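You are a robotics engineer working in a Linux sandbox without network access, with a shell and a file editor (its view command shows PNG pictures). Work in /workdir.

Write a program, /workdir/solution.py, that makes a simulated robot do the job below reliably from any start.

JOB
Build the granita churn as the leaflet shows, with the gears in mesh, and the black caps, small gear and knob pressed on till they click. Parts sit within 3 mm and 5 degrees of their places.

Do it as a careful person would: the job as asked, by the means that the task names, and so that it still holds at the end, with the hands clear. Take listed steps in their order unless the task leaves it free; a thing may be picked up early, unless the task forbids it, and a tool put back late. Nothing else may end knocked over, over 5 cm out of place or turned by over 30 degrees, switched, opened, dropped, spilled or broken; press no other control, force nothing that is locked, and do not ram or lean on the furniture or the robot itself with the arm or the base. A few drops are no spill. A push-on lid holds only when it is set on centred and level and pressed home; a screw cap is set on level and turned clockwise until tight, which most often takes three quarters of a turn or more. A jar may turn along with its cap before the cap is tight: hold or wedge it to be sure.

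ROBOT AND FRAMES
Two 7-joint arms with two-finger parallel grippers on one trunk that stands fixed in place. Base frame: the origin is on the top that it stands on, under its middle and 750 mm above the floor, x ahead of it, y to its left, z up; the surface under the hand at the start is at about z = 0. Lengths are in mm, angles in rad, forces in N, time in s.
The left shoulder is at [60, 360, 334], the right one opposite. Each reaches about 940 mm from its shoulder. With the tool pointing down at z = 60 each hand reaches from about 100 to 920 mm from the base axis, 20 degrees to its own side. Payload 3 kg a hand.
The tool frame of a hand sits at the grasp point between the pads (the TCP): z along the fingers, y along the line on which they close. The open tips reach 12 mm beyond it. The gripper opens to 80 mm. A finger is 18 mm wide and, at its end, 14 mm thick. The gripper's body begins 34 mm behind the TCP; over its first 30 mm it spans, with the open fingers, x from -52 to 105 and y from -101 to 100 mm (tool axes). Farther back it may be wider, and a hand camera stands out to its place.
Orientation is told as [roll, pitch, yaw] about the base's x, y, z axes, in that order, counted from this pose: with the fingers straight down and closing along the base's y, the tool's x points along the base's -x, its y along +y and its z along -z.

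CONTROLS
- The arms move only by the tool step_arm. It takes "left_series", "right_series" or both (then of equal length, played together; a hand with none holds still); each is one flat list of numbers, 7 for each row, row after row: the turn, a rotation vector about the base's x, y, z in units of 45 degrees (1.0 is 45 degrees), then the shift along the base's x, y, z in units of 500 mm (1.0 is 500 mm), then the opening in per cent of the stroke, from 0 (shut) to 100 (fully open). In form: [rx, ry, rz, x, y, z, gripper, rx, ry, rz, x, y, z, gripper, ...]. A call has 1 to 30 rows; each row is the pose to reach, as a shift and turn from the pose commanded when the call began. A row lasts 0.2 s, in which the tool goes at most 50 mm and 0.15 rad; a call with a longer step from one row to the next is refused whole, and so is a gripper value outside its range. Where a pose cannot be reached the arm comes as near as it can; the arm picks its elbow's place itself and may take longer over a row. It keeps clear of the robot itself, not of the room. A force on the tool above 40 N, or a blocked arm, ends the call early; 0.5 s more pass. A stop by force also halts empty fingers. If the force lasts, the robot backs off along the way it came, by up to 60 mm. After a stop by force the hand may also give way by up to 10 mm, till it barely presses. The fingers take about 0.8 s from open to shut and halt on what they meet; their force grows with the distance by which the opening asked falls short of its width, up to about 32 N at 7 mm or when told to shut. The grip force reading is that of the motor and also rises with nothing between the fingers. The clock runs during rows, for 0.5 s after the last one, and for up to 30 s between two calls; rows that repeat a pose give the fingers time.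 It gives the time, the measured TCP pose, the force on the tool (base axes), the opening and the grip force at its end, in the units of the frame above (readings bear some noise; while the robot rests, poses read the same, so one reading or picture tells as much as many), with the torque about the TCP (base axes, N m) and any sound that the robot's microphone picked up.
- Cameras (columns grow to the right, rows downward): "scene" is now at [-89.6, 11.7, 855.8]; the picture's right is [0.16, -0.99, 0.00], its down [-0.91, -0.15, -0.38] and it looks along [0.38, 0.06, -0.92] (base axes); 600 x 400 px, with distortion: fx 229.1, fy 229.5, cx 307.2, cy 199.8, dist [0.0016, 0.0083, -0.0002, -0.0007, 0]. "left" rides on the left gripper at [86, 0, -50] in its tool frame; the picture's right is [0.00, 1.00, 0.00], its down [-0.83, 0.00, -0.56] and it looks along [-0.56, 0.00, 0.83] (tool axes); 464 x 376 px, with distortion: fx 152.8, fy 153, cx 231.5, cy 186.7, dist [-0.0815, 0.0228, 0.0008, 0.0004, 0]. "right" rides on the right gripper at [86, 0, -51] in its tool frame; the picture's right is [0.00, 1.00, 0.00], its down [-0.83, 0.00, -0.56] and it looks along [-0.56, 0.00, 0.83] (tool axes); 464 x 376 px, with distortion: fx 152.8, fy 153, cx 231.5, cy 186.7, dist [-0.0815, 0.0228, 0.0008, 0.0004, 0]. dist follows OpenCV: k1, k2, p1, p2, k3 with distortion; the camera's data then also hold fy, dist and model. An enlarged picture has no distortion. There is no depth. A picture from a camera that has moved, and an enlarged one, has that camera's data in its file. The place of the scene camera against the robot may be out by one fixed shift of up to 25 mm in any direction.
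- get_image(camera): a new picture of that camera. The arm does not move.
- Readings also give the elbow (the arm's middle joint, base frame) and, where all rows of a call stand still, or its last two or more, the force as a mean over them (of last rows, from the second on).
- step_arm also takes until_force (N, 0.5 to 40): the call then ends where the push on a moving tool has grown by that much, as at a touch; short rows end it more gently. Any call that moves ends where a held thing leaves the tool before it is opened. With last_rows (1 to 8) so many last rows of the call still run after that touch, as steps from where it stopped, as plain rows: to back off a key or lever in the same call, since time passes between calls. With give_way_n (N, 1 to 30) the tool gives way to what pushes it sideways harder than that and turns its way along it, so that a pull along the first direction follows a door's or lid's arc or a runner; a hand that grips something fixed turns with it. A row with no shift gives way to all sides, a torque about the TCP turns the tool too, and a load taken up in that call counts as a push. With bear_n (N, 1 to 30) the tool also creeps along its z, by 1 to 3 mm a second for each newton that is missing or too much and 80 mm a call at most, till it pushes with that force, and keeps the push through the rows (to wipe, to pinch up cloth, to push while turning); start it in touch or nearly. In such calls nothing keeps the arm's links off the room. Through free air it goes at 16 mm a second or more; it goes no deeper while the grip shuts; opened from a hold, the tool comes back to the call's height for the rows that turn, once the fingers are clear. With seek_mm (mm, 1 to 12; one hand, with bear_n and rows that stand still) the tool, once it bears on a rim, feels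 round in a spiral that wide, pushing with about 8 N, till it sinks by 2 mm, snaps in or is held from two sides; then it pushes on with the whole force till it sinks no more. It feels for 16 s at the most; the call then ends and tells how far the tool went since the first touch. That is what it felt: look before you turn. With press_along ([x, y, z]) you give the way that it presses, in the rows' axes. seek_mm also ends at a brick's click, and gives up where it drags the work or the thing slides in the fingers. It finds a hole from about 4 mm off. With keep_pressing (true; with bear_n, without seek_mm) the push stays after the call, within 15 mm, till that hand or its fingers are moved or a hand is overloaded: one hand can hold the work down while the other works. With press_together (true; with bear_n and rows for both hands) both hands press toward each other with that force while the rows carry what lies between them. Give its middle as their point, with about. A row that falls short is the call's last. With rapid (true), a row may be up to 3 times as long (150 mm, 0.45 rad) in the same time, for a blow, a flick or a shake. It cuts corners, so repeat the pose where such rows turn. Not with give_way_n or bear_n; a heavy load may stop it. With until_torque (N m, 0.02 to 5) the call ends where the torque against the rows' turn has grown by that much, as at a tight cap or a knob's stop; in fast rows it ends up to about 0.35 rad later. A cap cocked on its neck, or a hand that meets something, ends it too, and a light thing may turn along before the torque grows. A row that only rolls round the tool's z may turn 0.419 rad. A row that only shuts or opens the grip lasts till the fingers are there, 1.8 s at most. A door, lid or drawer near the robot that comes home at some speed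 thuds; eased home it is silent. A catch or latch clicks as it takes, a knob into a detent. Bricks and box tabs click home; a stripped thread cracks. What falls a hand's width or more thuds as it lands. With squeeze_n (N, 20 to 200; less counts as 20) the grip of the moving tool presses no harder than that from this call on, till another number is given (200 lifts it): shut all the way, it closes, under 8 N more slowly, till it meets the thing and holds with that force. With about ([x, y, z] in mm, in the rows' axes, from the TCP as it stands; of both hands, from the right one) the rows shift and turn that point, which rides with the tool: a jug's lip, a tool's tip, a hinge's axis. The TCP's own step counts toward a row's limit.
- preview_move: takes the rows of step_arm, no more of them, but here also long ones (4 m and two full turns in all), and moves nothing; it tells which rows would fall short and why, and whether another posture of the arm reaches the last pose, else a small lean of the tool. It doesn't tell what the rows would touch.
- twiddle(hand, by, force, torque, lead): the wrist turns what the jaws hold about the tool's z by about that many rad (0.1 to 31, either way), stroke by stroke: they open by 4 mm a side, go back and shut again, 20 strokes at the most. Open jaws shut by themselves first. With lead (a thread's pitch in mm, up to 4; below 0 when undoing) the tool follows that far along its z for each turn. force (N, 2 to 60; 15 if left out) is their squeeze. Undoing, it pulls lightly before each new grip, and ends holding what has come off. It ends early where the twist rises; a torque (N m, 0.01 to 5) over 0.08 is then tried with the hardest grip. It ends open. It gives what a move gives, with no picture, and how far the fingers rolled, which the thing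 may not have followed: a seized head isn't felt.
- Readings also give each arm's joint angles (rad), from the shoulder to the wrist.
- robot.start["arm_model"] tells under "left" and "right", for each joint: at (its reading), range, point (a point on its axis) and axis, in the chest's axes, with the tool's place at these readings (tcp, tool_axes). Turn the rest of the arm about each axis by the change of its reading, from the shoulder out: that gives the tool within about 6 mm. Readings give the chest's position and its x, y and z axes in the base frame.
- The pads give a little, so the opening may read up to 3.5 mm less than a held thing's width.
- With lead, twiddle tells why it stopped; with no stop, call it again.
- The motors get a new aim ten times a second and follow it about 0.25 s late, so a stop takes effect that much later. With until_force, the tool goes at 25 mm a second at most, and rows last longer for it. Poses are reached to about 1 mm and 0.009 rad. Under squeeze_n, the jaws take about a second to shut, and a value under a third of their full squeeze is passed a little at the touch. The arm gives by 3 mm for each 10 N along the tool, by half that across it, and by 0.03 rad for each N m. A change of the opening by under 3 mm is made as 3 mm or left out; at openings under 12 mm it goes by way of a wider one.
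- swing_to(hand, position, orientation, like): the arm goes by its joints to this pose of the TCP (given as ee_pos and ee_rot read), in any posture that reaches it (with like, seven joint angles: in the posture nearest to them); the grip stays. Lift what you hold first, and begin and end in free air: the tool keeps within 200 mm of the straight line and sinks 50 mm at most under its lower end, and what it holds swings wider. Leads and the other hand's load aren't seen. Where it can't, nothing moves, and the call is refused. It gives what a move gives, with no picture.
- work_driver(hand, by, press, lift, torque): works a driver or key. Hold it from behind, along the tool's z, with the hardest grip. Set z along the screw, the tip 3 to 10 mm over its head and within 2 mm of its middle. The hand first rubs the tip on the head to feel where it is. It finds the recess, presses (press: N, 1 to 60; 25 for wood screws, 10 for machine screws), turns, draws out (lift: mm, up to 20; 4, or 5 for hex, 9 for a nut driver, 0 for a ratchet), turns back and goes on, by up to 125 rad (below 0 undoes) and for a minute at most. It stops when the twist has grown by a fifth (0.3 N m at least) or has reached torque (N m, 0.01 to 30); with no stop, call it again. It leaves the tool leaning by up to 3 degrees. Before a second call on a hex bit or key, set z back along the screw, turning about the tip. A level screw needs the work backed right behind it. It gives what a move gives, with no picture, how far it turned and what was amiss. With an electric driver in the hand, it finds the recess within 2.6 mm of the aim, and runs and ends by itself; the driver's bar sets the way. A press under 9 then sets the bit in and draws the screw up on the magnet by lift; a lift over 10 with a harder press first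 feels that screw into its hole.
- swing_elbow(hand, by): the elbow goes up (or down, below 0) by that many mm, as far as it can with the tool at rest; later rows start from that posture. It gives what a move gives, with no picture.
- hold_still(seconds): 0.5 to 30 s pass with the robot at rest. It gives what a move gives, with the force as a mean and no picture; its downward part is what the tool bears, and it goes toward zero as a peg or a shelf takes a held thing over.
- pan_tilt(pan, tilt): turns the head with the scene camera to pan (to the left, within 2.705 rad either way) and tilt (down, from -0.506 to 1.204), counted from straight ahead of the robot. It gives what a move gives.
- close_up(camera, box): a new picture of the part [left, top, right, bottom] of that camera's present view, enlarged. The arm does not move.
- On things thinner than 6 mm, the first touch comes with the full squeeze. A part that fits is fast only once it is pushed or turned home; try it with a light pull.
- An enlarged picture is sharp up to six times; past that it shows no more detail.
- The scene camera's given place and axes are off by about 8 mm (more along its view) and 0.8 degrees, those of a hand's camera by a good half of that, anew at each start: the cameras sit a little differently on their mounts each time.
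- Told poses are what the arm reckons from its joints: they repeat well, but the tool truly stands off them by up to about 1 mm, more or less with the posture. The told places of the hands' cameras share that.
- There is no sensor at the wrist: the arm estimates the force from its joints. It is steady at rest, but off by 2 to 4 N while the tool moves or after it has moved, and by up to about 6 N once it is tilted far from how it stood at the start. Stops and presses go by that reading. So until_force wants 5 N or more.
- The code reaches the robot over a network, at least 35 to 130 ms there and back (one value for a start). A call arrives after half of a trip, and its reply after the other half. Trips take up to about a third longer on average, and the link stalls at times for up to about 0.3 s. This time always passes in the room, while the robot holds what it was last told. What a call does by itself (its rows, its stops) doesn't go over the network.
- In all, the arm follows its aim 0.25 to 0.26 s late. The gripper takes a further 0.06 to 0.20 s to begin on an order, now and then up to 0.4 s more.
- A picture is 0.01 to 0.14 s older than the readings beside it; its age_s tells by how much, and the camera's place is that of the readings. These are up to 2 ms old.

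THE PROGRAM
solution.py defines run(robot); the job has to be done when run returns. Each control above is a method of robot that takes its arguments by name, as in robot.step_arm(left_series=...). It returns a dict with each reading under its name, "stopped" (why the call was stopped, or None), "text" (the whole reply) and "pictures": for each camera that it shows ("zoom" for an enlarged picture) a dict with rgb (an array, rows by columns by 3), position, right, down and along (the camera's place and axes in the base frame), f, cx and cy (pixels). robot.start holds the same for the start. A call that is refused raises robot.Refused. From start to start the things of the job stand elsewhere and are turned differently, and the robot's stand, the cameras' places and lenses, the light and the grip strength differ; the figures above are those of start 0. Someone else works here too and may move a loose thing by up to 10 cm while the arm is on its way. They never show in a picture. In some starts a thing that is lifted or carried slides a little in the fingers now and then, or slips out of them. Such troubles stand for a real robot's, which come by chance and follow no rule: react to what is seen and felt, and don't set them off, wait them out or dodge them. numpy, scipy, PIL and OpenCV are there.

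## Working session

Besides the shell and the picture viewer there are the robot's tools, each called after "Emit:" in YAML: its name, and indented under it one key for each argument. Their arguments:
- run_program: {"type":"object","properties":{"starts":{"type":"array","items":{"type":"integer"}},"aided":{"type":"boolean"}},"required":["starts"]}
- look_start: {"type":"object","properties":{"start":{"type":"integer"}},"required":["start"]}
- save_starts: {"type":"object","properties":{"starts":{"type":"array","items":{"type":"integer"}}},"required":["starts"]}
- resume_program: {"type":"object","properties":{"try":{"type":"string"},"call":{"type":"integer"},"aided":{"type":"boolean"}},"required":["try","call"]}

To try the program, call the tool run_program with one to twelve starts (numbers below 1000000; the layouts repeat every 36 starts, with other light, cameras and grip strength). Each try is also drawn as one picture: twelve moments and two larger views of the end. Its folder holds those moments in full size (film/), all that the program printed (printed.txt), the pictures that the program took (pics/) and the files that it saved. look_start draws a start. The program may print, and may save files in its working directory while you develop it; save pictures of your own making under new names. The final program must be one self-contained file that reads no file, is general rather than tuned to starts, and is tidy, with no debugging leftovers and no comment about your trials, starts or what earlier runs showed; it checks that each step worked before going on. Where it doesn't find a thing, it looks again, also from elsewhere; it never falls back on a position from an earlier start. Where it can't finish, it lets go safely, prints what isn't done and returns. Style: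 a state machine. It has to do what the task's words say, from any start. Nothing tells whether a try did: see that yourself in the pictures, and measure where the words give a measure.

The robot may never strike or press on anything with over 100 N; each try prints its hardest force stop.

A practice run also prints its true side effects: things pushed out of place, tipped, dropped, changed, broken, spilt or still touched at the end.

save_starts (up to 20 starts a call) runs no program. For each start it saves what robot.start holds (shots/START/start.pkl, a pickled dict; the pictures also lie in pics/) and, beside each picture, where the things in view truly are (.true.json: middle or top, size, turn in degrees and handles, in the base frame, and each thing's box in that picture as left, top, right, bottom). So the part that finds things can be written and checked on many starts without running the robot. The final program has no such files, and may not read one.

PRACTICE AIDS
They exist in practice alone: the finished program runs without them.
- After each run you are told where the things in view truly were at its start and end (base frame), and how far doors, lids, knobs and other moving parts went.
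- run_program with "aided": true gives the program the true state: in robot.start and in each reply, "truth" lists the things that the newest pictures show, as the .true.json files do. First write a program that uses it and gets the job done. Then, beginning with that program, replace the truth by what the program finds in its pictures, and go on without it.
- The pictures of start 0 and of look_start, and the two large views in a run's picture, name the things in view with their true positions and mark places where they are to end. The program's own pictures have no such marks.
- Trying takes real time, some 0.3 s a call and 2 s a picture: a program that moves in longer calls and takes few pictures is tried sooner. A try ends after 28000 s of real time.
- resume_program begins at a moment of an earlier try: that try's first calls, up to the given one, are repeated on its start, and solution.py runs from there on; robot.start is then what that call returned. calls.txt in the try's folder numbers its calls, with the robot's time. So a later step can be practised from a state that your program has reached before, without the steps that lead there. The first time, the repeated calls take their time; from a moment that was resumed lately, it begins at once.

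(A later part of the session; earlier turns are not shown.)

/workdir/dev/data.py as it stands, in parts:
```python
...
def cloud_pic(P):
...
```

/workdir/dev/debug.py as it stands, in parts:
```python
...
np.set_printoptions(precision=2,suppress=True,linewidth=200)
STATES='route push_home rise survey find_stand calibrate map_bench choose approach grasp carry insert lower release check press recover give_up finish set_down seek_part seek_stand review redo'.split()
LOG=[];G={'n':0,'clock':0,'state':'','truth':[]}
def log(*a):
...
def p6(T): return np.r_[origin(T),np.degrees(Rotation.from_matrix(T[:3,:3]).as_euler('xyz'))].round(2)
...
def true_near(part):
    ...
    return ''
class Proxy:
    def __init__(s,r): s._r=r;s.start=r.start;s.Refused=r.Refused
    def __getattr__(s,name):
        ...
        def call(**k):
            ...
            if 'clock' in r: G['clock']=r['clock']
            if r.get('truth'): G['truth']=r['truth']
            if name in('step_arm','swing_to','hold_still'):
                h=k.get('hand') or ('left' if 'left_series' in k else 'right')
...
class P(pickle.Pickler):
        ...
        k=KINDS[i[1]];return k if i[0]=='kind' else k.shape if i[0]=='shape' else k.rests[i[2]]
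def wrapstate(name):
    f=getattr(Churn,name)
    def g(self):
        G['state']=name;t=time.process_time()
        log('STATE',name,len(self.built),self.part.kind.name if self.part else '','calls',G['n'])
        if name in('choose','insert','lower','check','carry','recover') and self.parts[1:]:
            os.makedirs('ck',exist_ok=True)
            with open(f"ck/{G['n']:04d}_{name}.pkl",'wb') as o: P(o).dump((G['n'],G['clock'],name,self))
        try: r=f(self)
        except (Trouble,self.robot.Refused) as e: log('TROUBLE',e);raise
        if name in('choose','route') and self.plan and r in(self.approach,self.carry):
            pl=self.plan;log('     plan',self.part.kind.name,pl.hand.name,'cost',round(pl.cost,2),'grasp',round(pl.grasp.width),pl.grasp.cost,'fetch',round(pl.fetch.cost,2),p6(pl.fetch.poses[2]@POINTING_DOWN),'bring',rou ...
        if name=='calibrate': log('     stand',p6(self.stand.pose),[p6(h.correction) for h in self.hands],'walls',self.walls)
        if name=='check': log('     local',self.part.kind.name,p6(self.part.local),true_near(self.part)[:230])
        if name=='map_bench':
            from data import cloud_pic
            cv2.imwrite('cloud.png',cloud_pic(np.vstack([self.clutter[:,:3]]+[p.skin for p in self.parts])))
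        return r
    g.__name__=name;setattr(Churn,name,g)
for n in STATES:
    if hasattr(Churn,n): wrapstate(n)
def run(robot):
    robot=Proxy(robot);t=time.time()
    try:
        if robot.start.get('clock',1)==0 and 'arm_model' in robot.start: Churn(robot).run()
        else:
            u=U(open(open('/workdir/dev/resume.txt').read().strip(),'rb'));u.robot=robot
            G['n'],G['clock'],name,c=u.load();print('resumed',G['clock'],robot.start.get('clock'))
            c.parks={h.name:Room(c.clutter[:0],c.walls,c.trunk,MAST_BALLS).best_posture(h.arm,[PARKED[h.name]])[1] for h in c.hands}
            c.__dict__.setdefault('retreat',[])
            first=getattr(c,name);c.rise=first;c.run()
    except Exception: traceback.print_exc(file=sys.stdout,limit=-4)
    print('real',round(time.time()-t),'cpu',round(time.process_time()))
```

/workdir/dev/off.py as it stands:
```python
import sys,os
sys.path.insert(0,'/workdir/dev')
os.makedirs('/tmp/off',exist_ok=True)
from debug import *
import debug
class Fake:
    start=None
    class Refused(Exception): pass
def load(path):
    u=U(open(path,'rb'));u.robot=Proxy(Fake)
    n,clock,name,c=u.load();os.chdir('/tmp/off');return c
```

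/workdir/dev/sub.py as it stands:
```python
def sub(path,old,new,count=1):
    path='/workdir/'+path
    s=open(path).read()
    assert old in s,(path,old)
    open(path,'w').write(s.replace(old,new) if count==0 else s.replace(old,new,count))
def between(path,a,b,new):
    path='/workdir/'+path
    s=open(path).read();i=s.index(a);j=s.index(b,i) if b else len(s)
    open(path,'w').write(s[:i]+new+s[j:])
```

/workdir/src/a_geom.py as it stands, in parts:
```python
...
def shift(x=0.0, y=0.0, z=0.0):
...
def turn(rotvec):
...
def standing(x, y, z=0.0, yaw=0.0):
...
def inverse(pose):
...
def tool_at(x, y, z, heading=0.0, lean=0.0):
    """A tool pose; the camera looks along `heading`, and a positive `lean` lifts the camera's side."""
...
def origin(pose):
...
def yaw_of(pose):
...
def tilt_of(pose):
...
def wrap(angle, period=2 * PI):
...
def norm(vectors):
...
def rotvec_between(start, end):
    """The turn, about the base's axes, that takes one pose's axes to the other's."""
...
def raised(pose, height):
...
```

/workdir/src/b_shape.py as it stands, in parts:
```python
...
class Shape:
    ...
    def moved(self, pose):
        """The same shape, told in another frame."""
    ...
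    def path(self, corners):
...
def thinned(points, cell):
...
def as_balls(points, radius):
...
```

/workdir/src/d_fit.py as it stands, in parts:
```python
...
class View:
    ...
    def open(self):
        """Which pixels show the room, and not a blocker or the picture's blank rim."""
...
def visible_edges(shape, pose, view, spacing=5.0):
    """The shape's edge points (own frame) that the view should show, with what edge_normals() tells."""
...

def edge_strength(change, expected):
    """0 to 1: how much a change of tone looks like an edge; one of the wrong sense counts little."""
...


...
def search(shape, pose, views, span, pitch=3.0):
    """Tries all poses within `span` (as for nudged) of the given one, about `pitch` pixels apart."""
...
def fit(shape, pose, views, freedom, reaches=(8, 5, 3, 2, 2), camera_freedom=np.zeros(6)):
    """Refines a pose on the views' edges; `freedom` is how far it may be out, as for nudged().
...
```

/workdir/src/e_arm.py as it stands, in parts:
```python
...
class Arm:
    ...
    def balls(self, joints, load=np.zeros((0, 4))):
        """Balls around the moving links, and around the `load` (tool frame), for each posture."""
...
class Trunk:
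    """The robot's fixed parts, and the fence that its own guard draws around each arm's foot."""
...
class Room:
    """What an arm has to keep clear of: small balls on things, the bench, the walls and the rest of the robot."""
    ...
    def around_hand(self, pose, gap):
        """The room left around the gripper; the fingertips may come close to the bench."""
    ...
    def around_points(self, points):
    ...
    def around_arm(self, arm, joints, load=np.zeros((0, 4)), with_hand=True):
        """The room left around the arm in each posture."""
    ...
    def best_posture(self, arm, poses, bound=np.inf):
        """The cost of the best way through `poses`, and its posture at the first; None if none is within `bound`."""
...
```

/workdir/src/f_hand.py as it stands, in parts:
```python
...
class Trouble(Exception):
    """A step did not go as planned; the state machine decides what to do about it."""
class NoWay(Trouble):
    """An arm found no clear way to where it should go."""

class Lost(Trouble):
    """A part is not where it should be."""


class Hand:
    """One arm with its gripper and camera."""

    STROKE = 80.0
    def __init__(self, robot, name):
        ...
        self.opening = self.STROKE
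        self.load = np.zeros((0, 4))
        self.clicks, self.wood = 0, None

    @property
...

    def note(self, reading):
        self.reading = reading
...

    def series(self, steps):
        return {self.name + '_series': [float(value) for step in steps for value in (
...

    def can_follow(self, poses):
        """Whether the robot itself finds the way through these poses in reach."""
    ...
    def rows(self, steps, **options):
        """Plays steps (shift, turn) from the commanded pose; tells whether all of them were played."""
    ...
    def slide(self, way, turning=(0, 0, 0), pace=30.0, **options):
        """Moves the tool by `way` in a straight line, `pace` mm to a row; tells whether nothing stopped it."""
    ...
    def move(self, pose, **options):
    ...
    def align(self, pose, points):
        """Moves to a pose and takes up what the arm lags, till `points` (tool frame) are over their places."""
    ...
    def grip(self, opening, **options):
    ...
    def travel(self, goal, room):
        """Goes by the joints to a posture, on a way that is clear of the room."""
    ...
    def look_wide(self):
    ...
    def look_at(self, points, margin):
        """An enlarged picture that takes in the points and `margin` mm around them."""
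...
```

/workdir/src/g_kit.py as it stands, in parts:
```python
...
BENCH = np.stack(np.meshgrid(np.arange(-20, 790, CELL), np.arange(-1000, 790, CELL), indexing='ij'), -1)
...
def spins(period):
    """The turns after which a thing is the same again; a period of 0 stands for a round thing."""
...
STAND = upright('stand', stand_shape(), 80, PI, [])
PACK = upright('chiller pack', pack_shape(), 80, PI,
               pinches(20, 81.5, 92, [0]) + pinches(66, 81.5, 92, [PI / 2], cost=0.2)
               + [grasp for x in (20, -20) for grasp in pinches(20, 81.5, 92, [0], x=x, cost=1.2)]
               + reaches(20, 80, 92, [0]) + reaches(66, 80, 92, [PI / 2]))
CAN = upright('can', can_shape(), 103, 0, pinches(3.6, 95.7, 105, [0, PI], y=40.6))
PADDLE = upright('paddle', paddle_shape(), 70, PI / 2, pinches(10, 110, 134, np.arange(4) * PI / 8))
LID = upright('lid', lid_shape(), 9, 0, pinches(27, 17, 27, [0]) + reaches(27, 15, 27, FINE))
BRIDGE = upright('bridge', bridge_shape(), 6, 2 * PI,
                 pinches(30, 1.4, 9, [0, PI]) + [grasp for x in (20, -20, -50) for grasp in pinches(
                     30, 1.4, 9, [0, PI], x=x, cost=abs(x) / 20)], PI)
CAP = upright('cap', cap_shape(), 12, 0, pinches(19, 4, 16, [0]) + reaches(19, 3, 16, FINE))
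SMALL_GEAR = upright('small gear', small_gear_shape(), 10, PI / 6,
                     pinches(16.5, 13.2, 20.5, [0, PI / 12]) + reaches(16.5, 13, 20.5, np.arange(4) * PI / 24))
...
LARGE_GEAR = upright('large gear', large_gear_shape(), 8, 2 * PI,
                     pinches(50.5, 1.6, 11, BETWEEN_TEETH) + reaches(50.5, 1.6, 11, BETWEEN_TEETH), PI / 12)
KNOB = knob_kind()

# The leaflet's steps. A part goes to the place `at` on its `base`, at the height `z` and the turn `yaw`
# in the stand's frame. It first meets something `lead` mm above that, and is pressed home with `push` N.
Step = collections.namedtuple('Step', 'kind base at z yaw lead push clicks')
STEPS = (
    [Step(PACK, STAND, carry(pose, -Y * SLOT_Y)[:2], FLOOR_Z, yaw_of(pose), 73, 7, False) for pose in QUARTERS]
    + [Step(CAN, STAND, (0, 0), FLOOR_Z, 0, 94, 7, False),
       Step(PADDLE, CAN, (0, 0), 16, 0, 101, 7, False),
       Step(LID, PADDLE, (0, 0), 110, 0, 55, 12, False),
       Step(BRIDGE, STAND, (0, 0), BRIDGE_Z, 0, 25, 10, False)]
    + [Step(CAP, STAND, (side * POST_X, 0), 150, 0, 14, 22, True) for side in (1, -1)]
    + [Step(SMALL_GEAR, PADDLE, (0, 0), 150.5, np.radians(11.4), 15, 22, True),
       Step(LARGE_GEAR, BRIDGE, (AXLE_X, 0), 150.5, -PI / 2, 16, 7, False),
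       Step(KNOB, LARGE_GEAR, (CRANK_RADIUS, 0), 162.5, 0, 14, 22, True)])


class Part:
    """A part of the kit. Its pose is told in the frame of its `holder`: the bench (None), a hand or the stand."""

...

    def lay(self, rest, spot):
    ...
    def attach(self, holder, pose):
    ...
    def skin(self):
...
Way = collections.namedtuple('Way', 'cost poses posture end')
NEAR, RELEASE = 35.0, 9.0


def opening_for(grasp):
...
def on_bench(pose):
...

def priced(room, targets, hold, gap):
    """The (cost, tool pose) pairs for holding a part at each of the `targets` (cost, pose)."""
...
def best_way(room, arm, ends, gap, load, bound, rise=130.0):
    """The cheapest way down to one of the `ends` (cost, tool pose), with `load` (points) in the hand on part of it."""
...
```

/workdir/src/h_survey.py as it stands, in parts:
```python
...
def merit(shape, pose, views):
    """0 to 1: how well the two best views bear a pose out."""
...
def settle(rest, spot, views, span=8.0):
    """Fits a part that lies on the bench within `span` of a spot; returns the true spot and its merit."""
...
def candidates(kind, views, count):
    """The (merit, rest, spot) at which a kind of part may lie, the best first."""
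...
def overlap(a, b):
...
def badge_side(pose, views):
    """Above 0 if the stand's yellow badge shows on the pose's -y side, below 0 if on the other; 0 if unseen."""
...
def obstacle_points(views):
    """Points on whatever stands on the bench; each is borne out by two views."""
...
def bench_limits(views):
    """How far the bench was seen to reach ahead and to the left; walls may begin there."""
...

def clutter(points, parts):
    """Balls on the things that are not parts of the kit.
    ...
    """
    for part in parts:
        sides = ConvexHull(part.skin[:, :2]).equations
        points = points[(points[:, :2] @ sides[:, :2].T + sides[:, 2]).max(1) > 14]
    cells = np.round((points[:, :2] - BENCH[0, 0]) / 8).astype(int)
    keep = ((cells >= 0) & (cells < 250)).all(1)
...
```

View /tmp/a.png

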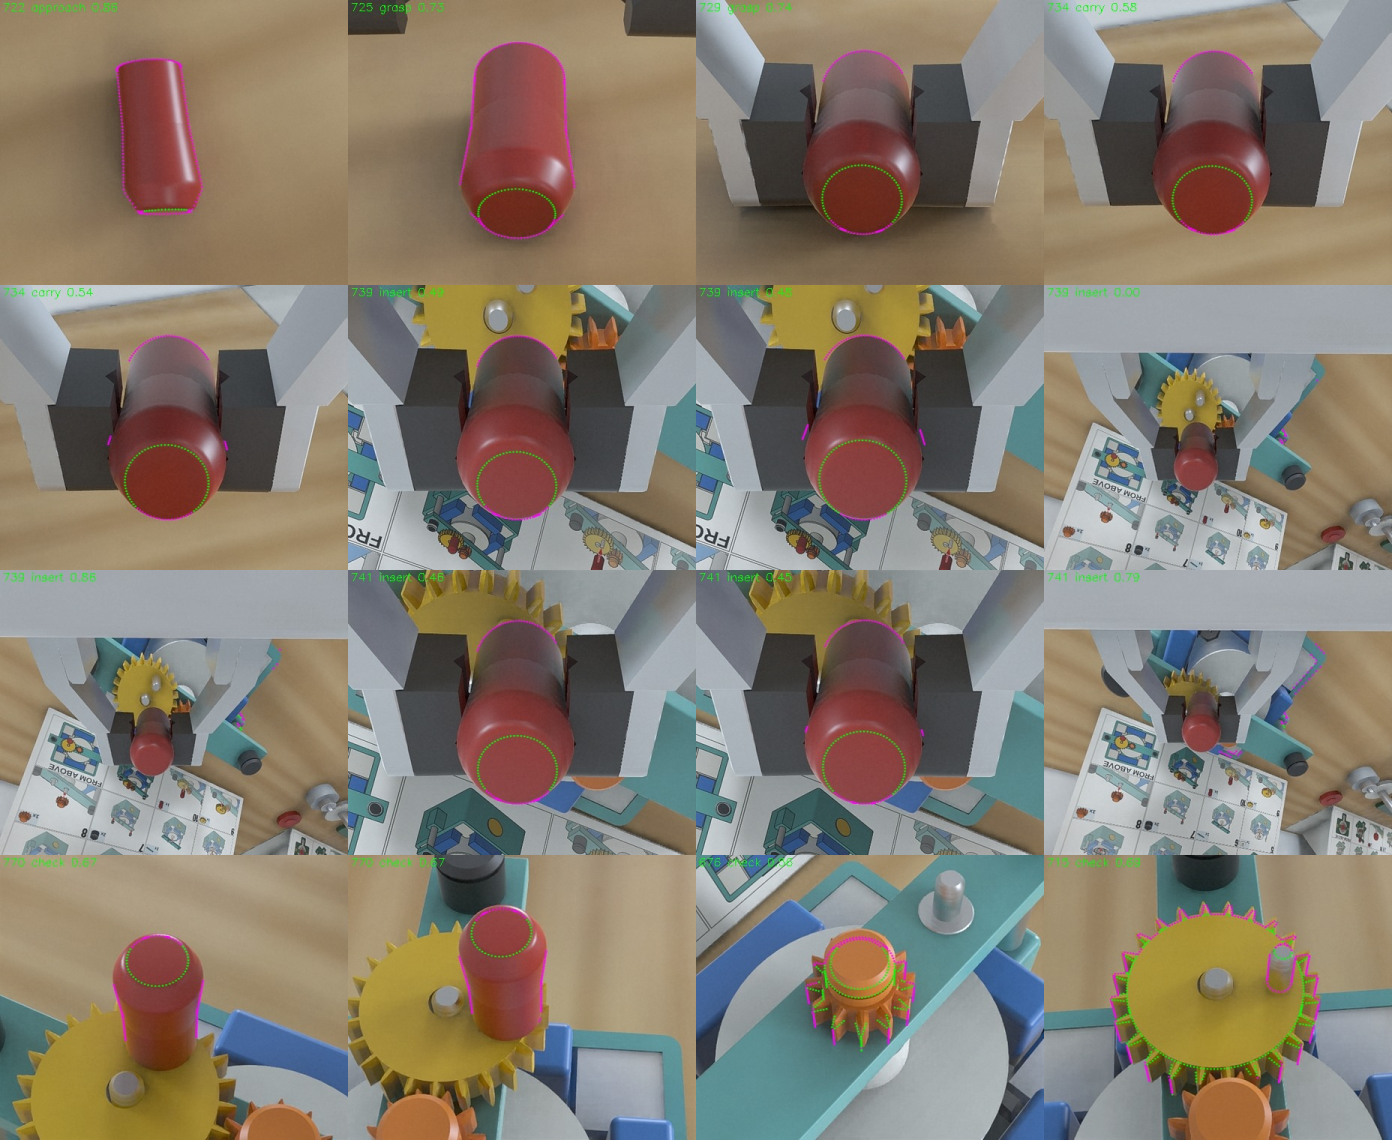

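```bash
cd /workdir && cp -r src /tmp/src_024 && python - <<'EOF'
import sys;sys.path.insert(0,'/workdir/dev')
from sub import *
# ---- hand
sub('src/f_hand.py','''class Lost(Trouble):
    """A part is not where it should be."""
''','''class Lost(Trouble):
    """A part is not where it should be."""


class StandMoved(Trouble):
    """The stand is not where it was."""
''')
sub('src/f_hand.py','''        self.load = np.zeros((0, 4))
        self.clicks, self.wood = 0, None
''','''        self.load, self.held_gap = np.zeros((0, 4)), 0.0
        self.clicks, self.wood = 0, None
''')
between('src/f_hand.py','    def note(self, reading):','    def series(','''    def take_on(self, points):
        """From now on the hand carries a thing with these points (tool frame)."""
        self.load, self.held_gap = as_balls(thinned(points, 20), 12.0), self.gap

    def unload(self):
        self.load, self.held_gap = np.zeros((0, 4)), 0.0

    def note(self, reading):
        self.reading = reading
        self.clicks += any(word in str(reading.get('heard')) for word in ('snap', 'click'))
        if self.gap < max(self.held_gap - 5, self.held_gap / 2):
            self.unload()
            raise Lost(f'the {self.name} hand has lost its load')
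        return reading

''')
# ---- kit
between('src/g_kit.py',"# The leaflet's steps.",'class Part:','''# The leaflet's steps. A part goes to the place `at` on its `base`, at the height `z` and the turn `yaw`
# in the stand's frame. It first meets something `lead` mm above that.
Step = collections.namedtuple('Step', 'kind base at z yaw lead clicks')
STEPS = (
    [Step(PACK, STAND, carry(pose, -Y * SLOT_Y)[:2], FLOOR_Z, yaw_of(pose), 73, False) for pose in QUARTERS]
    + [Step(CAN, STAND, (0, 0), FLOOR_Z, 0, 94, False),
       Step(PADDLE, STAND, (0, 0), 16, 0, 101, False),
       Step(LID, PADDLE, (0, 0), 110, 0, 55, False),
       Step(BRIDGE, STAND, (0, 0), BRIDGE_Z, 0, 25, False)]
    + [Step(CAP, STAND, (side * POST_X, 0), 150, 0, 14, True) for side in (1, -1)]
    + [Step(SMALL_GEAR, BRIDGE, (0, 0), 150.8, np.radians(11.4), 15, True),
       Step(LARGE_GEAR, BRIDGE, (AXLE_X, 0), 151, -PI / 2, 16, False),
       Step(KNOB, LARGE_GEAR, (CRANK_RADIUS, 0), 163.3, 0, 14, True)])


''')
sub('src/h_survey.py','''    for part in parts:
        sides = ConvexHull(part.skin[:, :2]).equations
        points = points[(points[:, :2] @ sides[:, :2].T + sides[:, 2]).max(1) > 14]
    cells''','''    points = apart_from(parts, points)
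    cells''')
sub('src/h_survey.py','def clutter(points, parts):','''def apart_from(parts, points):
    """The points that do not lie over or beside one of the parts."""
    for part in parts:
        sides = ConvexHull(part.skin[:, :2]).equations
        points = points[(points[:, :2] @ sides[:, :2].T + sides[:, 2]).max(1) > 14]
    return points


def clutter(points, parts):''')
EOF
cat > src/i_churn.py <<'EOF'


# ---------------------------------------------------------------- the state machine

STATIONS = {'right': [(240, -880), (420, -770), (240, -660), (420, -550), (240, -440), (420, -330), (240, -220),
                      (420, -110), (190, -50)],
            'left': [(190, 130), (420, 110), (270, 250), (420, 330), (240, 440)]}
SURVEY_HEIGHT, BELOW_FINGERS = 400.0, (100, 0, 364, 214)
PARKED = {'right': tool_at(280, -560, 600), 'left': tool_at(260, 490, 620)}
FOUND, MOST_SETBACKS = 0.45, 12
IN_HAND = (1.5, 0.5, 1.5, 0.02, 0.04, 0.01)
TOUCH = 7.0

Plan = collections.namedtuple('Plan', 'cost part hand grasp part_pose fetch bring target')


class Churn:
    """Each state is a method that does its share of the job and returns the next state."""

    def __init__(self, robot):
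        self.robot = robot
        self.hands = [Hand(robot, name) for name in ('right', 'left')]
        self.trunk = Trunk([hand.arm.shoulder for hand in self.hands])
        unexplored = BENCH[::8, ::8].reshape(-1, 2)
        self.clutter = as_balls(np.c_[unexplored, np.where(unexplored[:, 0] > 400, 250, 150)], 12.0)
        self.walls = np.array([740.0, 700.0])
        bare = Room(self.clutter, self.walls, self.trunk, MAST_BALLS)
        self.parks = {hand.name: bare.best_posture(hand.arm, [PARKED[hand.name]])[1] for hand in self.hands}
        self.close_views, self.wide_views = [], []
        self.stand, self.parts, self.built = None, [], []
        self.plan = None  # for the part that is being dealt with
        self.aim = np.eye(4)  # that part's planned turn on its seat
        self.bias, self.clarity = np.eye(4), 1.0  # how that part showed in the fingers when it was taken
        self.clicks = 0  # how many the hand had heard before that part
        self.retreat = None  # the height and the pose by which the hand gets back into free air
        self.clues = []  # where to look first for a missing part
        self.setbacks, self.barred, self.trouble, self.failed = 0, [], None, None

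    def run(self):
        state = self.rise
        while state:
            try:
                state = state()
            except (Trouble, self.robot.Refused) as trouble:
                print(f'{state.__name__}: {trouble}')
                self.setbacks, self.trouble, self.failed = self.setbacks + 1, trouble, state
                state = self.recover if self.setbacks < MOST_SETBACKS else self.give_up

    @property
    def step(self):
        return STEPS[len(self.built)]

    @property
    def part(self):
        return self.plan.part

    @property
    def hand(self):
        return self.plan.hand

    # ------------------------------------------------------------ helpers: moving about

    def other(self, hand):
        return self.hands[hand is self.hands[0]]

    def room(self, hand, without=None, parked=True):
        """What a hand must keep clear of, with the other arm parked or where it is."""
        other = self.other(hand)
        things = [as_balls(part.skin, 0.0) for part in self.parts
                  if part is not without and part.holder not in self.hands]
        links = np.vstack([other.arm.column,
                           other.arm.balls(self.parks[other.name] if parked else other.joints, other.load)])
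        return Room(np.vstack([self.clutter] + things), self.walls, self.trunk,
                    np.vstack([MAST_BALLS, links + (0, 0, 0, 18)]))

    def park(self, hand):
        if norm(origin(hand.pose) - origin(PARKED[hand.name])) > 20:
            hand.travel(self.parks[hand.name], self.room(hand, parked=False))

    def go(self, hand, posture):
        """Takes a hand to a posture, once the other arm is out of the way."""
        self.park(self.other(hand))
        hand.travel(posture, self.room(hand))

    def go_to(self, way):
        """Takes the hand to the top of a way, and asks the robot whether it would follow it down."""
        try:
            self.go(self.hand, way.posture)
            if not self.hand.can_follow(way.poses[1:]):
                raise NoWay(f'the {self.hand.name} arm cannot reach down as planned')
        except NoWay:
            self.barred.append((self.hand.name, way.poses[-1]))
            raise
        self.retreat = way.poses[1][2, 3], way.poses[0]

    def back_off(self):
        """Takes the hand straight up, and from there back to where it came down from."""
        if self.retreat:
            (height, hover), hand = self.retreat, self.hand
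            if hand.pose[2, 3] < height - 2:
                hand.move(raised(hand.pose, height - hand.pose[2, 3]), pace=12)
            if hand.pose[2, 3] < hover[2, 3] - 5:
                hand.move(hover, pace=25)
            self.retreat = None

    def let_go(self):
        self.hand.unload()
        self.hand.grip(self.plan.grasp.width + RELEASE)
        self.back_off()

    def visit(self, hand, poses, count):
        """Takes the hand to as many of the poses as it can reach, up to `count`; yields at each."""
        room = self.room(hand)
        for pose in poses:
            found = count and room.around_hand(pose, hand.gap) > 15 and room.best_posture(hand.arm, [pose], 3.0)
            if found and room.around_arm(hand.arm, found[1], hand.load) > 10:
                try:
                    self.go(hand, found[1])
                except NoWay:
                    continue
                count -= 1
                yield pose

    def circle_over(self, hand, point, height, count):
        """Visits poses from which the hand's camera looks down on a point from several sides."""
        heading = yaw_of(hand.pose @ POINTING_DOWN)
        poses = [standing(*point[:2], height + back / 3, heading + turned) @ tool_at(-back, 0, 0)
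                 for back in (0, 110, 220) for turned in (0, 1.2, -1.2, 2.4, -2.4)]
        return self.visit(hand, poses, count)

    def tour(self, hand, variant):
        """Visits the stations over the hand's side of the bench; each `variant` has other points of view."""
        heading, aside = 0.5 * np.sin(2.0 * variant), 50 * np.sin(1.3 * variant)
        stations = [tool_at(x, y + aside, SURVEY_HEIGHT, heading) for x, y in STATIONS[hand.name]]
        return self.visit(hand, stations, len(stations))

    # ------------------------------------------------------------ helpers: looking

    def screened(self, views, part):
        """The views, with the hand and all the other parts as what may hide `part`."""
        for view in views:
            view.blockers[1:] = [(other.shape, other.pose) for other in self.parts if other is not part
                                 and norm(origin(other.pose) - origin(part.pose)) < 250]
        return views

    def look(self, hand, part, margin):
        return self.screened([hand.look_at(part.skin[::20], margin)], part)[0]

    def detect(self, kind, views):
        """Adds the parts of a kind that are still missing, as far as the views show them; tells how many."""
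        missing = sum(step.kind is kind for step in STEPS) - sum(part.kind is kind for part in self.parts)
        added = []
        for mark, rest, spot in candidates(kind, views, missing):
            part = Part(kind, rest, spot)
            if len(added) < missing and mark > FOUND and not any(overlap(each, part) for each in self.parts + added):
                added.append(part)
        self.parts += added
        return len(added)

    def sight_loose(self, span):
        """Takes a close look at the part on the bench and updates its pose."""
        part = self.part
        spot, mark = settle(part.rest, part.spot, [self.look(self.hand, part, span + 6)], span)
        if mark < FOUND:
            raise Lost(f'the {part.kind.name} is not where it was')
        part.lay(part.rest, spot)

    def sight_stand(self, views):
        """Updates the stand's pose, and so those of the parts in it; tells whether the views show enough for that."""
        stand, views = self.stand, self.screened(views, self.stand)
        if edge_count(stand.shape, stand.pose, views) < 70:
            return False
        for span in (3, 10, 30):
            pose = stand.pose if span == 3 else search(stand.shape, stand.pose, views, (span, span, 0, 0, 0, span / 120))
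            pose, support = fit(stand.shape, pose, views, (span, span, 0.3, 0, 0, span / 120))
            if support > 0.62:
                stand.local = pose
                return True
        raise StandMoved('the stand is not where it was')

    def sight_seat(self):
        """Updates the seat's pose by the stand or, where the hand hides that, by the part that bears the seat."""
        base = self.base()
        if not self.sight_stand([self.look(self.hand, self.stand, 10)]) and base is not self.stand:
            views = [self.look(self.hand, base, 8)]
            if edge_count(base.shape, base.pose, views) > 70:
                pose, support = fit(base.shape, base.pose, views, (1.5, 1.5, 0, 0, 0, 0.02))
                if support < 0.4:
                    raise StandMoved(f'the {base.kind.name} is not where it was')
                base.attach(self.stand, pose)

    def fit_load(self, view, freedom, wide=False):
        """The pose of the held part in the tool's frame, as the view shows it, and its support."""
        shape, tool = self.part.shape.moved(self.part.local), view.tool
        if wide:
            tool = search(shape, tool, [view], freedom)
        tool, support = fit(shape, tool, [view], freedom, (10, 6, 4, 3, 2, 2))
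        return inverse(view.tool) @ tool @ self.part.local, support

    def sight_load(self):
        """Follows the held part, which may have slid in the fingers; tells whether it shows there."""
        view = self.look(self.hand, self.part, 10)
        seen, support = self.fit_load(view, IN_HAND)
        if support < 0.8 * self.clarity:
            other, other_support = self.fit_load(view, (8, 0, 8, 0, 0.15, 0), True)
            if other_support > support + 0.08:
                seen, support = other, other_support
        if support > 0.5 * self.clarity:
            self.part.local = seen @ self.bias
        return support > 0.5 * self.clarity

    def sight_built(self):
        """Looks at the part on its seat from two sides and updates its pose; returns that pose's merit."""
        part, hand, views, closer = self.part, self.hand, [], []
        for _ in self.circle_over(hand, origin(part.pose), 260, 2):
            views.append(self.look(hand, self.stand, 10))
            closer.append(self.look(hand, part, 14))
        self.sight_stand(views)
        closer, twist = self.screened(closer, part), 0.05 * bool(part.kind.period)
        starts = [part.pose, search(part.shape, part.pose, closer, (3, 3, 3, 0, 0, twist))]
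        fits = [fit(part.shape, start, closer, (2, 2, 3, 0, 0, twist)) for start in starts]
        if max(support for _, support in fits) < 0.55:
            higher = search(part.shape, raised(part.pose, 8), closer, (4, 4, 8, 0, 0, 2 * twist))
            fits.append(fit(part.shape, higher, closer, (2, 2, 3, 0.05, 0.05, twist)))
        part.attach(self.stand, max(fits, key=lambda each: each[1])[0])
        return merit(part.shape, part.pose, closer)

    # ------------------------------------------------------------ helpers: planning

    def base(self):
        return next((part for part in self.built if part.kind is self.step.base), self.stand)

    def seat(self):
        """The pose that the present step's part is to have."""
        step, stand = self.step, self.stand.pose
        x, y, _ = carry(inverse(stand) @ self.base().pose, (*step.at, 0))
        return stand @ standing(x, y, step.z, step.yaw)

    def height(self):
        """How far the part is above its seat."""
        return self.part.pose[2, 3] - self.seat()[2, 3]

    def seats(self, part):
        """The (cost, pose) pairs in which a part may sit on its seat."""
        seat = self.seat()
        if part.kind is not LARGE_GEAR:
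            return [(0.0, seat @ turn(Z * yaw)) for yaw in spins(part.kind.period)]
        small = self.built[-1].pose
        across = np.arctan2(*(origin(seat) - origin(small))[1::-1])
        meshing = across - CRANK_TO_TOOTH - (yaw_of(small) + PI / 12 - across) / 2
        first = wrap(meshing - yaw_of(seat), PI / 12)
        return [(1.5 if yaw else 0.0, seat @ turn(Z * (first + yaw))) for yaw in spins(PI / 12)]

    def free_spots(self, part):
        """Places on the bench, with much room around them, at which a part may be put down."""
        grid = np.array([(x, y, 30) for x in range(240, 500, 15) for y in range(-420, 300, 15)], float)
        room = np.minimum(self.room(self.hands[0], without=part).around_points(grid) - part.rest.radius, 90)
        room[norm(grid[:, :2] - origin(part.pose)[:2]) < 30] -= 50
        room -= norm(grid[:, :2] - (330, origin(self.stand.pose)[1])) / 20
        spots = []
        while len(spots) < 4 and room.max() > 5:
            spots.append(shift(*grid[room.argmax(), :2]))
            room[norm(grid - grid[room.argmax()]) < 70] = 0
        return spots

    def stopovers(self, part):
        """The (cost, pose) pairs in which a part may be put down so that it can then be built in."""
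        rest, kept, targets = part.kind.rests[0], (part.rest, part.holder, part.local), []
        for spot in self.free_spots(part):
            for yaw in np.arange(0, rest.period - 0.01, PI / 4) if rest.alike > 1 else [0.0]:
                part.lay(rest, spot @ turn(Z * yaw))
                onward = self.best_plan(part, self.seats(part), EASY - 0.5)
                if onward:
                    turns = spins(rest.period if rest.alike > 1 else 0)
                    targets += [(onward.cost / 3, part.spot @ turn(Z * each) @ rest.pose) for each in turns]
            if len(targets) > 8:
                break
        part.rest, part.holder, part.local = kept
        return targets

    def allowed(self, hand, ends):
        """The (cost, tool pose) pairs, with no end of cost for those at which this hand has failed."""
        barred = [pose for name, pose in self.barred if name == hand.name]
        return [(np.inf if any(norm(origin(end) - origin(pose)) < 6 and norm(rotvec_between(end, pose)) < 0.12
                               for pose in barred) else cost, end) for cost, end in ends]

    def best_plan(self, part, targets, bound):
        """The cheapest way to take a part from the bench to one of the `targets` (cost, pose)."""
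        rooms = {hand: self.room(hand, without=part) for hand in self.hands if hand.aimed}
        room, best = next(iter(rooms.values())), None
        poses = [part.spot @ turn(Z * yaw) @ part.rest.pose for yaw in spins(part.rest.period)]
        for grasp in part.rest.grasps:
            if grasp.cost + 0.3 >= bound:
                break
            gap, hold = opening_for(grasp), inverse(part.rest.pose) @ grasp.pose
            picks = priced(room, [(grasp.cost, pose) for pose in poses], hold, gap)
            if min(cost for cost, _ in picks) >= bound:
                continue
            places = priced(room, targets, hold, grasp.width + RELEASE)
            load = carry(inverse(hold), part.shape.skin[::8])
            for hand in rooms:
                change = 0.3 if self.plan and hand is not self.hand else 0.0
                left = bound - change - min(cost for cost, _ in places)
                fetch = best_way(rooms[hand], hand.arm, self.allowed(hand, picks), gap, load, left)
                bring = fetch and best_way(rooms[hand], hand.arm, self.allowed(hand, places), gap, load,
                                           bound - change - fetch.cost, clear_height(targets))
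                if bring:
                    bound = change + fetch.cost + bring.cost
                    best = Plan(bound, part, hand, grasp, poses[fetch.end], fetch, bring, targets[bring.end][1])
        return best

    def adopt(self, plan):
        self.plan, self.aim = plan, inverse(self.seat()) @ plan.target

    # ------------------------------------------------------------ states: getting to know the bench

    def rise(self):
        for hand in self.hands:
            hand.move(raised(hand.pose, max(0, SURVEY_HEIGHT - hand.pose[2, 3])))
        return self.survey

    def survey(self):
        self.close_views, self.wide_views = [], []
        for hand in self.hands:
            views = []
            for _ in self.tour(hand, self.setbacks):
                views.append(hand.look(BELOW_FINGERS))
                self.wide_views.append(hand.look_wide())
            if not views:
                raise Trouble(f'the {hand.name} hand reached no point of view')
            hand.wood = np.median([view.wood for view in views if view.colours], 0)
            self.close_views += views
        self.walls = np.minimum(bench_limits(self.wide_views) - 5, 735)
        return self.find_stand

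    def find_stand(self):
        found = candidates(STAND, self.close_views, 0)
        if not found or found[0][0] < FOUND:
            raise Trouble('the stand is not to be seen')
        self.stand = Part(STAND, *found[0][1:])
        self.parts = [self.stand]
        return self.calibrate

    def calibrate(self):
        """Finds how each camera truly sits on its hand, from views all round the stand."""
        stand, seen = self.stand, []
        x, y, _ = origin(stand.pose)
        for hand in reversed(self.hands):
            ahead = np.arctan2(y - hand.arm.shoulder[1], x - hand.arm.shoulder[0])
            poses = [standing(x, y, z, ahead + hand.arm.side * heading) @ tool_at(forward, 0, 0, 0, lean)
                     for heading, z, forward, lean in ((-1.6, 290, 10, 0), (-0.6, 330, 130, 0.3), (0.3, 300, -110, -0.4),
                                                       (1.3, 290, 10, 0), (2.6, 290, 10, 0), (0, 340, -250, -0.6),
                                                       (0, 400, 0, 0), (0.4, 420, -330, -0.6))]
            views = [self.look(hand, stand, 15) for _ in self.visit(hand, poses, 5)]
            for offset in np.vstack([0 * X, 4 * np.eye(3), -4 * np.eye(3)]) if len(views) > 1 else []:
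                for view in views:
                    view.pose = view.told @ shift(*offset)
                pose, support = fit(stand.shape, stand.pose, views, (8, 8, 1, 0, 0, 0.05), (20, 14, 10, 7, 5, 3, 2, 2),
                                    (8, 8, 8, 0.02, 0.02, 0.02))
                if support > 0.75:
                    hand.correction, hand.aimed = inverse(views[0].told) @ views[0].pose, True
                    stand.local, seen = pose, seen + views
                    break
        if not seen:
            raise Trouble('the cameras could not be calibrated on the stand')
        for view in self.close_views + self.wide_views:
            view.pose = view.told @ view.hand.correction
        vote = badge_side(stand.pose, seen + self.close_views)
        if abs(vote) < 0.1:
            raise Trouble('the badge on the stand is not to be seen')
        stand.local = stand.pose @ turn(Z * PI * (vote < 0))
        return self.map_bench

    def map_bench(self):
        for kind in (PACK, CAN, PADDLE, LID, BRIDGE, LARGE_GEAR, CAP, SMALL_GEAR, KNOB):
            self.detect(kind, self.close_views)
        self.clutter = clutter(obstacle_points(self.wide_views), self.parts)
        self.close_views, self.wide_views = [], []
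        return self.choose

    # ------------------------------------------------------------ states: fetching a part

    def choose(self):
        """Picks the next part and a plan for it: straight to its seat if that is easy, else by way of a free spot."""
        if len(self.built) == len(STEPS):
            return self.finish
        loose = [part for part in self.parts if part.kind is self.step.kind and part.holder is None]
        if not loose:
            return self.seek
        best = None
        for offer, bound in ((self.seats, EASY), (self.stopovers, HARD), (self.seats, HARD)):
            for part in loose:
                targets = offer(part)
                best = targets and self.best_plan(part, targets, best.cost if best else bound) or best
            if best:
                self.adopt(best)
                best.part.local = best.part_pose
                return self.approach
        raise Trouble(f'there is no way to take the {self.step.kind.name}')

    def approach(self):
        self.go_to(self.plan.fetch)
        if self.hand.opening < Hand.STROKE:
            self.hand.grip(Hand.STROKE)
        self.sight_loose(8)
        shifted = norm(self.part.skin - carry(self.plan.part_pose, self.part.shape.skin)).max()
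        if shifted > 4:
            self.retreat = None
            return self.choose
        return self.grasp

    def grasp(self):
        part, hand = self.part, self.hand
        hand.grip(opening_for(self.plan.grasp))
        hand.move(raised(part.spot @ self.plan.grasp.pose, NEAR))
        self.sight_loose(2)
        self.close_on(part.spot @ self.plan.grasp.pose)
        return self.carry

    def close_on(self, pose):
        """Goes down around the part, grips it and notes how it lies in the fingers."""
        part, hand = self.part, self.hand
        hand.move(raised(pose, 5), pace=6, until_force=TOUCH + 1)
        hand.move(pose, pace=3)
        hand.grip(0)
        if abs(hand.gap - self.plan.grasp.width) > 2.5:
            raise Lost(f'the fingers did not close on the {part.kind.name} as they should')
        view = self.look(hand, part, 10)
        x, _, z = carry(inverse(view.tool), origin(pose))
        nod = rotvec_between(view.tool, pose) @ pose[:3, 1]
        part.holder, part.local = hand, shift(x, 0, z) @ turn(Y * nod) @ inverse(pose) @ part.pose
        seen, self.clarity = self.fit_load(view, IN_HAND)
        self.bias = inverse(seen) @ part.local
        hand.take_on(carry(part.local, part.shape.skin))
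        self.clicks = hand.clicks

    def carry(self):
        self.back_off()
        self.sight_load()
        self.go_to(self.plan.bring)
        return self.set_down if on_bench(self.plan.target) else self.insert

    def route(self):
        """Plans anew for the part in the hand: to its seat or, after repeated trouble, to a free spot."""
        part, plan, hand = self.part, self.plan, self.hand
        room, load = self.room(hand), carry(part.local, part.shape.skin[::8])
        for offer in (self.seats, self.stopovers) if self.setbacks % 3 else (self.stopovers, self.seats):
            targets = offer(part)
            places = self.allowed(hand, priced(room, targets, inverse(part.local), plan.grasp.width + RELEASE))
            bring = targets and best_way(room, hand.arm, places, hand.gap, load, HARD, clear_height(targets))
            if bring:
                self.adopt(plan._replace(bring=bring, target=targets[bring.end][1]))
                return self.carry
        raise Trouble(f'there is nowhere to take the {part.kind.name}')

    def set_down(self):
        part, hand = self.part, self.hand
        self.sight_load()
        pose = self.plan.target @ inverse(part.local)
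        hand.move(raised(pose, NEAR))
        if hand.slide(-Z * (NEAR - 5), pace=5, until_force=TOUCH):
            hand.slide(-Z * 9, pace=1.2, until_force=5)
        rest = part.kind.rests[0]
        part.lay(rest, self.plan.target @ inverse(rest.pose))
        self.let_go()
        self.setbacks += 1
        return self.choose if self.setbacks < MOST_SETBACKS else self.give_up

    # ------------------------------------------------------------ states: building it in

    def insert(self):
        """Brings the part over its seat, looking at both on the way down."""
        part, step, hand = self.part, self.step, self.hand
        for height in (step.lead + 14, step.lead + 2.5):
            if not self.sight_load():
                raise Trouble(f'the {part.kind.name} does not show in the fingers')
            self.sight_seat()
            over = raised(self.seat() @ self.aim, height) @ inverse(part.local)
            hand.align(over, carry(part.local, part.shape.skin[::10]))
        self.retreat = over[2, 3] + 8, self.retreat[1]
        return self.lower

    def lower(self):
        """Lowers the part till it bears, and feels for the way on wherever it catches."""
        hand, catches = self.hand, 0
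        while self.height() > 4:
            before = self.height()
            way, pace = (12, 1.5) if before > self.step.lead - 4 or catches else (before - 3, 4)
            if not hand.slide(-Z * min(way, before - 2), pace=pace, until_force=TOUCH) and self.height() > before - 1:
                catches += 1
                if catches > 4:
                    raise Trouble(f'the {self.part.kind.name} did not go in')
                self.work_free(catches)
        return self.press

    def work_free(self, catches):
        """Twists the large gear into mesh; feels in a spiral for any other hole."""
        hand, down = self.hand, [0, 0, -1]
        if self.part.kind is LARGE_GEAR and self.height() < GEAR_THICKNESS + 1 and catches % 2:
            twists = np.outer(np.sin(np.arange(1, 17) * PI / 8), (0, 0, 0, 0, 0, 0.12))
            hand.rows(twists, bear_n=6, press_along=down, about=(origin(self.part.pose) - origin(hand.pose)).tolist())
        else:
            hand.rows(np.zeros((3, 6)), bear_n=12, seek_mm=3, press_along=down)

    def press(self):
        for push in (16, 23) if self.step.clicks else (10,):
            if self.hand.clicks == self.clicks:
                self.hand.slide(-Z * (max(self.height(), 0) + 3 + 0.4 * push), pace=1.2, until_force=push)
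        return self.release

    def release(self):
        self.part.attach(self.stand, self.seat() @ self.aim)
        self.let_go()
        return self.check

    def check(self):
        """Looks whether the part sits as it should."""
        part, hand = self.part, self.hand
        hand.grip(Hand.STROKE)
        if self.sight_built() < 0.2:
            raise Lost(f'the {part.kind.name} is not on its seat')
        if self.height() > 2.5 or self.step.clicks and hand.clicks == self.clicks:
            self.setbacks += 1
            if self.setbacks >= MOST_SETBACKS:
                return self.give_up
            return self.push_home if self.step.clicks and self.height() < 5 else self.retake
        self.built.append(part)
        self.setbacks, self.barred, self.clues = 0, [], []
        return self.choose

    def retake(self):
        """Takes hold of a part that sits too high, to lower it again."""
        hand, pose = self.hand, self.part.pose @ inverse(self.part.rest.pose) @ self.plan.grasp.pose
        self.go_to(self.plan.bring)
        hand.grip(opening_for(self.plan.grasp))
        hand.move(raised(pose, NEAR))
        self.retreat = pose[2, 3] + self.step.lead + 10, self.retreat[1]
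        self.close_on(pose)
        return self.lower

    def push_home(self):
        """Presses on the top of a part that has not clicked, with the fingers shut."""
        part, hand = self.part, self.hand
        top = part.skin[:, 2].max()
        room, ends = self.room(hand, without=part), [tool_at(*origin(part.pose)[:2], top + 11.7, yaw) for yaw in spins(0)]
        way = best_way(room, hand.arm, priced(room, [(0.0, end) for end in ends], np.eye(4), 0), 0, np.zeros((1, 3)),
                       HARD, 70)
        if not way:
            raise Trouble(f'there is no way to press on the {part.kind.name}')
        self.go_to(way)
        hand.grip(0)
        hand.move(raised(way.poses[-1], 5), pace=10)
        hand.slide(-Z * 24, pace=1.2, until_force=30)
        self.back_off()
        if hand.clicks == self.clicks and self.height() < 1.2:
            self.clicks = -1
        return self.check

    # ------------------------------------------------------------ states: trouble and the end

    def recover(self):
        """Gets the hand back into free air and decides where to take up the job again."""
        if self.close_views or not self.stand:
            return self.survey
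        if self.failed in (self.choose, self.route):
            self.barred = []
        if self.failed == self.grasp:
            self.barred.append((self.hand.name, self.plan.fetch.poses[-1]))
        if not self.plan or self.part in self.built or self.part not in self.parts:
            return self.choose
        part, hand = self.part, self.hand
        if hand.held_gap:
            self.back_off()
            return self.seek_stand if isinstance(self.trouble, StandMoved) else self.route
        slipped, missed = part.holder is hand, isinstance(self.trouble, Lost)
        if slipped and self.failed in (self.insert, self.lower, self.press):
            return self.release
        if slipped or missed:
            self.clues = [origin(part.pose)] + [origin(self.plan.part_pose)] * slipped
            self.parts.remove(part)
        self.let_go()
        return self.seek_stand if isinstance(self.trouble, StandMoved) else self.resume

    def resume(self):
        """Takes up the job again by what has become of the part."""
        if self.part not in self.parts:
            return self.seek
        if self.part.holder is self.hand:
            return self.route
        return self.choose if self.part.holder is None or self.part in self.built else self.check

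    def seek(self):
        """Looks for a missing part: around where it was last seen, then all over the bench."""
        kind, hands = self.step.kind, [hand for hand in self.hands if hand.aimed]
        for hand in hands:
            if hand.opening < Hand.STROKE:
                hand.grip(Hand.STROKE)
        for clue in self.clues:
            hand = min(hands, key=lambda each: norm(each.arm.shoulder - clue) - 300 * (each is self.hand))
            views = [hand.look_at(clue * (1, 1, 0), 170) for _ in self.circle_over(hand, clue, 300, 3)]
            if self.detect(kind, views):
                break
        else:
            views = [hand.look(BELOW_FINGERS) for hand in self.hands for _ in self.tour(hand, self.setbacks + 1)]
            if not self.detect(kind, views):
                self.setbacks += 3
                raise Trouble(f'the {kind.name} is not to be seen')
        self.clutter = apart_from(self.parts[-1:], self.clutter)
        return self.choose

    def seek_stand(self):
        """Finds the stand again after it has been moved."""
        stand, hand = self.stand, self.hand
        views = [hand.look_at(origin(stand.pose), 220) for _ in self.circle_over(hand, origin(stand.pose), 380, 3)]
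        found = [spot for mark, _, spot in candidates(STAND, views, 0) if mark > 0.2
                 and norm(origin(spot) - origin(stand.pose)) < 160]
        if found:
            stand.local = found[0] @ turn(Z * PI * (found[0][:3, 0] @ stand.pose[:3, 0] < 0))
        self.sight_stand(views)
        return self.resume

    def give_up(self):
        """Puts down what is held, clears the hands away and tells what is left to do."""
        for last_step in (self.put_away, *(functools.partial(self.park, hand) for hand in self.hands)):
            try:
                last_step()
            except (Trouble, self.robot.Refused) as trouble:
                print(f'give_up: {trouble}')
        print('Not done:', ', '.join(step.kind.name for step in STEPS[len(self.built):]) or 'parking the hands')

    def put_away(self):
        if self.plan and self.hand.held_gap:
            self.back_off()
            self.adopt(self.plan._replace(bring=self.plan.fetch, target=self.plan.part_pose))
            self.go_to(self.plan.bring)
            self.set_down()
        elif self.plan:
            self.let_go()

    def finish(self):
        for hand in self.hands:
            self.park(hand)
        print('The churn is built.')


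def run(robot):
    Churn(robot).run()
EOF
python - <<'EOF'
import sys;sys.path.insert(0,'/workdir/dev')
from sub import *
sub('src/g_kit.py',"NEAR, RELEASE = 35.0, 9.0\n","NEAR, RELEASE = 35.0, 9.0\nEASY, HARD = 5.5, 30.0\n")
sub('src/g_kit.py',"def priced(",'''def clear_height(targets):
    """How high over these targets (cost, pose) a part is brought: over a seat, it is above the posts."""
    return 130 if on_bench(targets[0][1]) else max(70, 205 - targets[0][1][2, 3])


def priced(''')
sub('src/d_fit.py',"def edge_strength(",'''def edge_count(shape, pose, views):
    return sum(len(visible_edges(shape, pose, view)[0]) for view in views)


def edge_strength(''')
# debug
sub('dev/debug.py',"STATES='route","STATES='retake resume seek route")
sub('dev/debug.py',"            if r.get('truth'): G['truth']=r['truth']\n","""            if r.get('truth'): G['truth']=r['truth'];track(r['truth'])
""")
sub('dev/debug.py',"class Proxy:","""SEEN={}
def track(truth):
    c=G.get('churn');held=c and c.plan and c.hand.held_gap and c.part
    for t in truth:
        if 'centre' not in t: continue
        p=np.array(t['centre']);old=SEEN.setdefault(t['name'],[])
        if held and norm(p-(held.skin.min(0)+held.skin.max(0))/2)<12 and p[2]>held.shape.skin[:,2].max()/2+3:
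            e=p-(held.skin.min(0)+held.skin.max(0))/2
            if norm(e)>2.2 or abs(t['tilt']-np.degrees(tilt_of(held.pose)))>2.5: log('     HELD off',t['name'],e.round(1),'tilt',t['tilt'],round(np.degrees(tilt_of(held.pose))))
            continue
        if not any(norm(p-q)<3 for q,_ in old):
            if G['state'] not in('survey',) : log('     NEW',t['name'],t['centre'],t['yaw'],t['tilt'],'was',[q.astype(int).tolist() for q,_ in old][-4:] if len(old)<7 else '')
            old.append((p,t))
class Proxy:""")
between('dev/debug.py','def wrapstate(name):','for n in STATES:','''def wrapstate(name):
    f=getattr(Churn,name)
    def g(self):
        G['state']=name;G['churn']=self;t=time.process_time()
        log('STATE',name,len(self.built),self.part.kind.name if self.plan else '','calls',G['n'])
        if name in('choose','insert','lower','check','carry','recover','seek') and self.parts[1:] and not G.get('offline'):
            os.makedirs('ck',exist_ok=True);failed,self.failed=self.failed,self.failed and self.failed.__name__
            with open(f"ck/{G['n']:04d}_{name}.pkl",'wb') as o: P(o).dump((G['n'],G['clock'],name,self))
            self.failed=failed
        if name=='map_bench':
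            with open('views.pkl','wb') as o: pickle.dump([[(dict(rgb=v.rgb,f=v.f,cx=v.centre[0],cy=v.centre[1]),v.pose,v.tool,v.wood) for v in vs] for vs in (self.close_views,self.wide_views)]+[SEEN],o)
        try: r=f(self)
        except (Trouble,self.robot.Refused) as e: log('TROUBLE',e);raise
        if name in('choose','route') and self.plan and r in(self.approach,self.carry):
            pl=self.plan;log('     plan',self.part.kind.name,pl.hand.name,'cost',round(pl.cost,2),'grasp',round(pl.grasp.width),round(pl.grasp.cost,1),'fetch',round(pl.fetch.cost,2),p6(pl.fetch.poses[2]@POINTING_DOWN).round(),'bring',round(pl.bring.cost,2),p6(pl.bring.poses[2]@POINTING_DOWN).round(),'cpu',round(time.process_time()-t,1))
        if name=='calibrate': log('     stand',p6(self.stand.pose),[p6(h.correction) for h in self.hands],'walls',self.walls)
        if name=='check': log('     local',self.part.kind.name,p6(self.part.local),'merit',G.get('merit'),true_near(self.part)[:230])
        if name=='map_bench':
            from data import cloud_pic
            cv2.imwrite('cloud.png',cloud_pic(np.vstack([self.clutter[:,:3]]+[p.skin for p in self.parts])))
            for p in self.parts:
                m=(p.skin.min(0)+p.skin.max(0))/2;d=[(round(norm(m-q)),n) for n,l in SEEN.items() for q,_ in l]
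                if d and min(d)[0]>6: log('     MISPLACED',p.kind.name,m.round(),min(d))
            if len(self.parts)<14: log('     MISSING',14-len(self.parts))
        return r
    g.__name__=name;setattr(Churn,name,g)
_sb=Churn.sight_built
def sb_(self):
    m=_sb(self);G['merit']=round(m,2);return m
Churn.sight_built=sb_
_ec=lib.edge_count
def ec_(*a):
    n=_ec(*a);log('     edges',n);return n
lib.edge_count=ec_
''')
between('dev/debug.py',"            c.parks=","            first=","            c.failed=c.failed and getattr(c,c.failed)\n")
sub('dev/off.py',"def load(path):","G['offline']=True\ndef load(path):")
EOF
python -c "
import sys;sys.path.insert(0,'/workdir/dev')
import debug"
```

```text
(no output)
```

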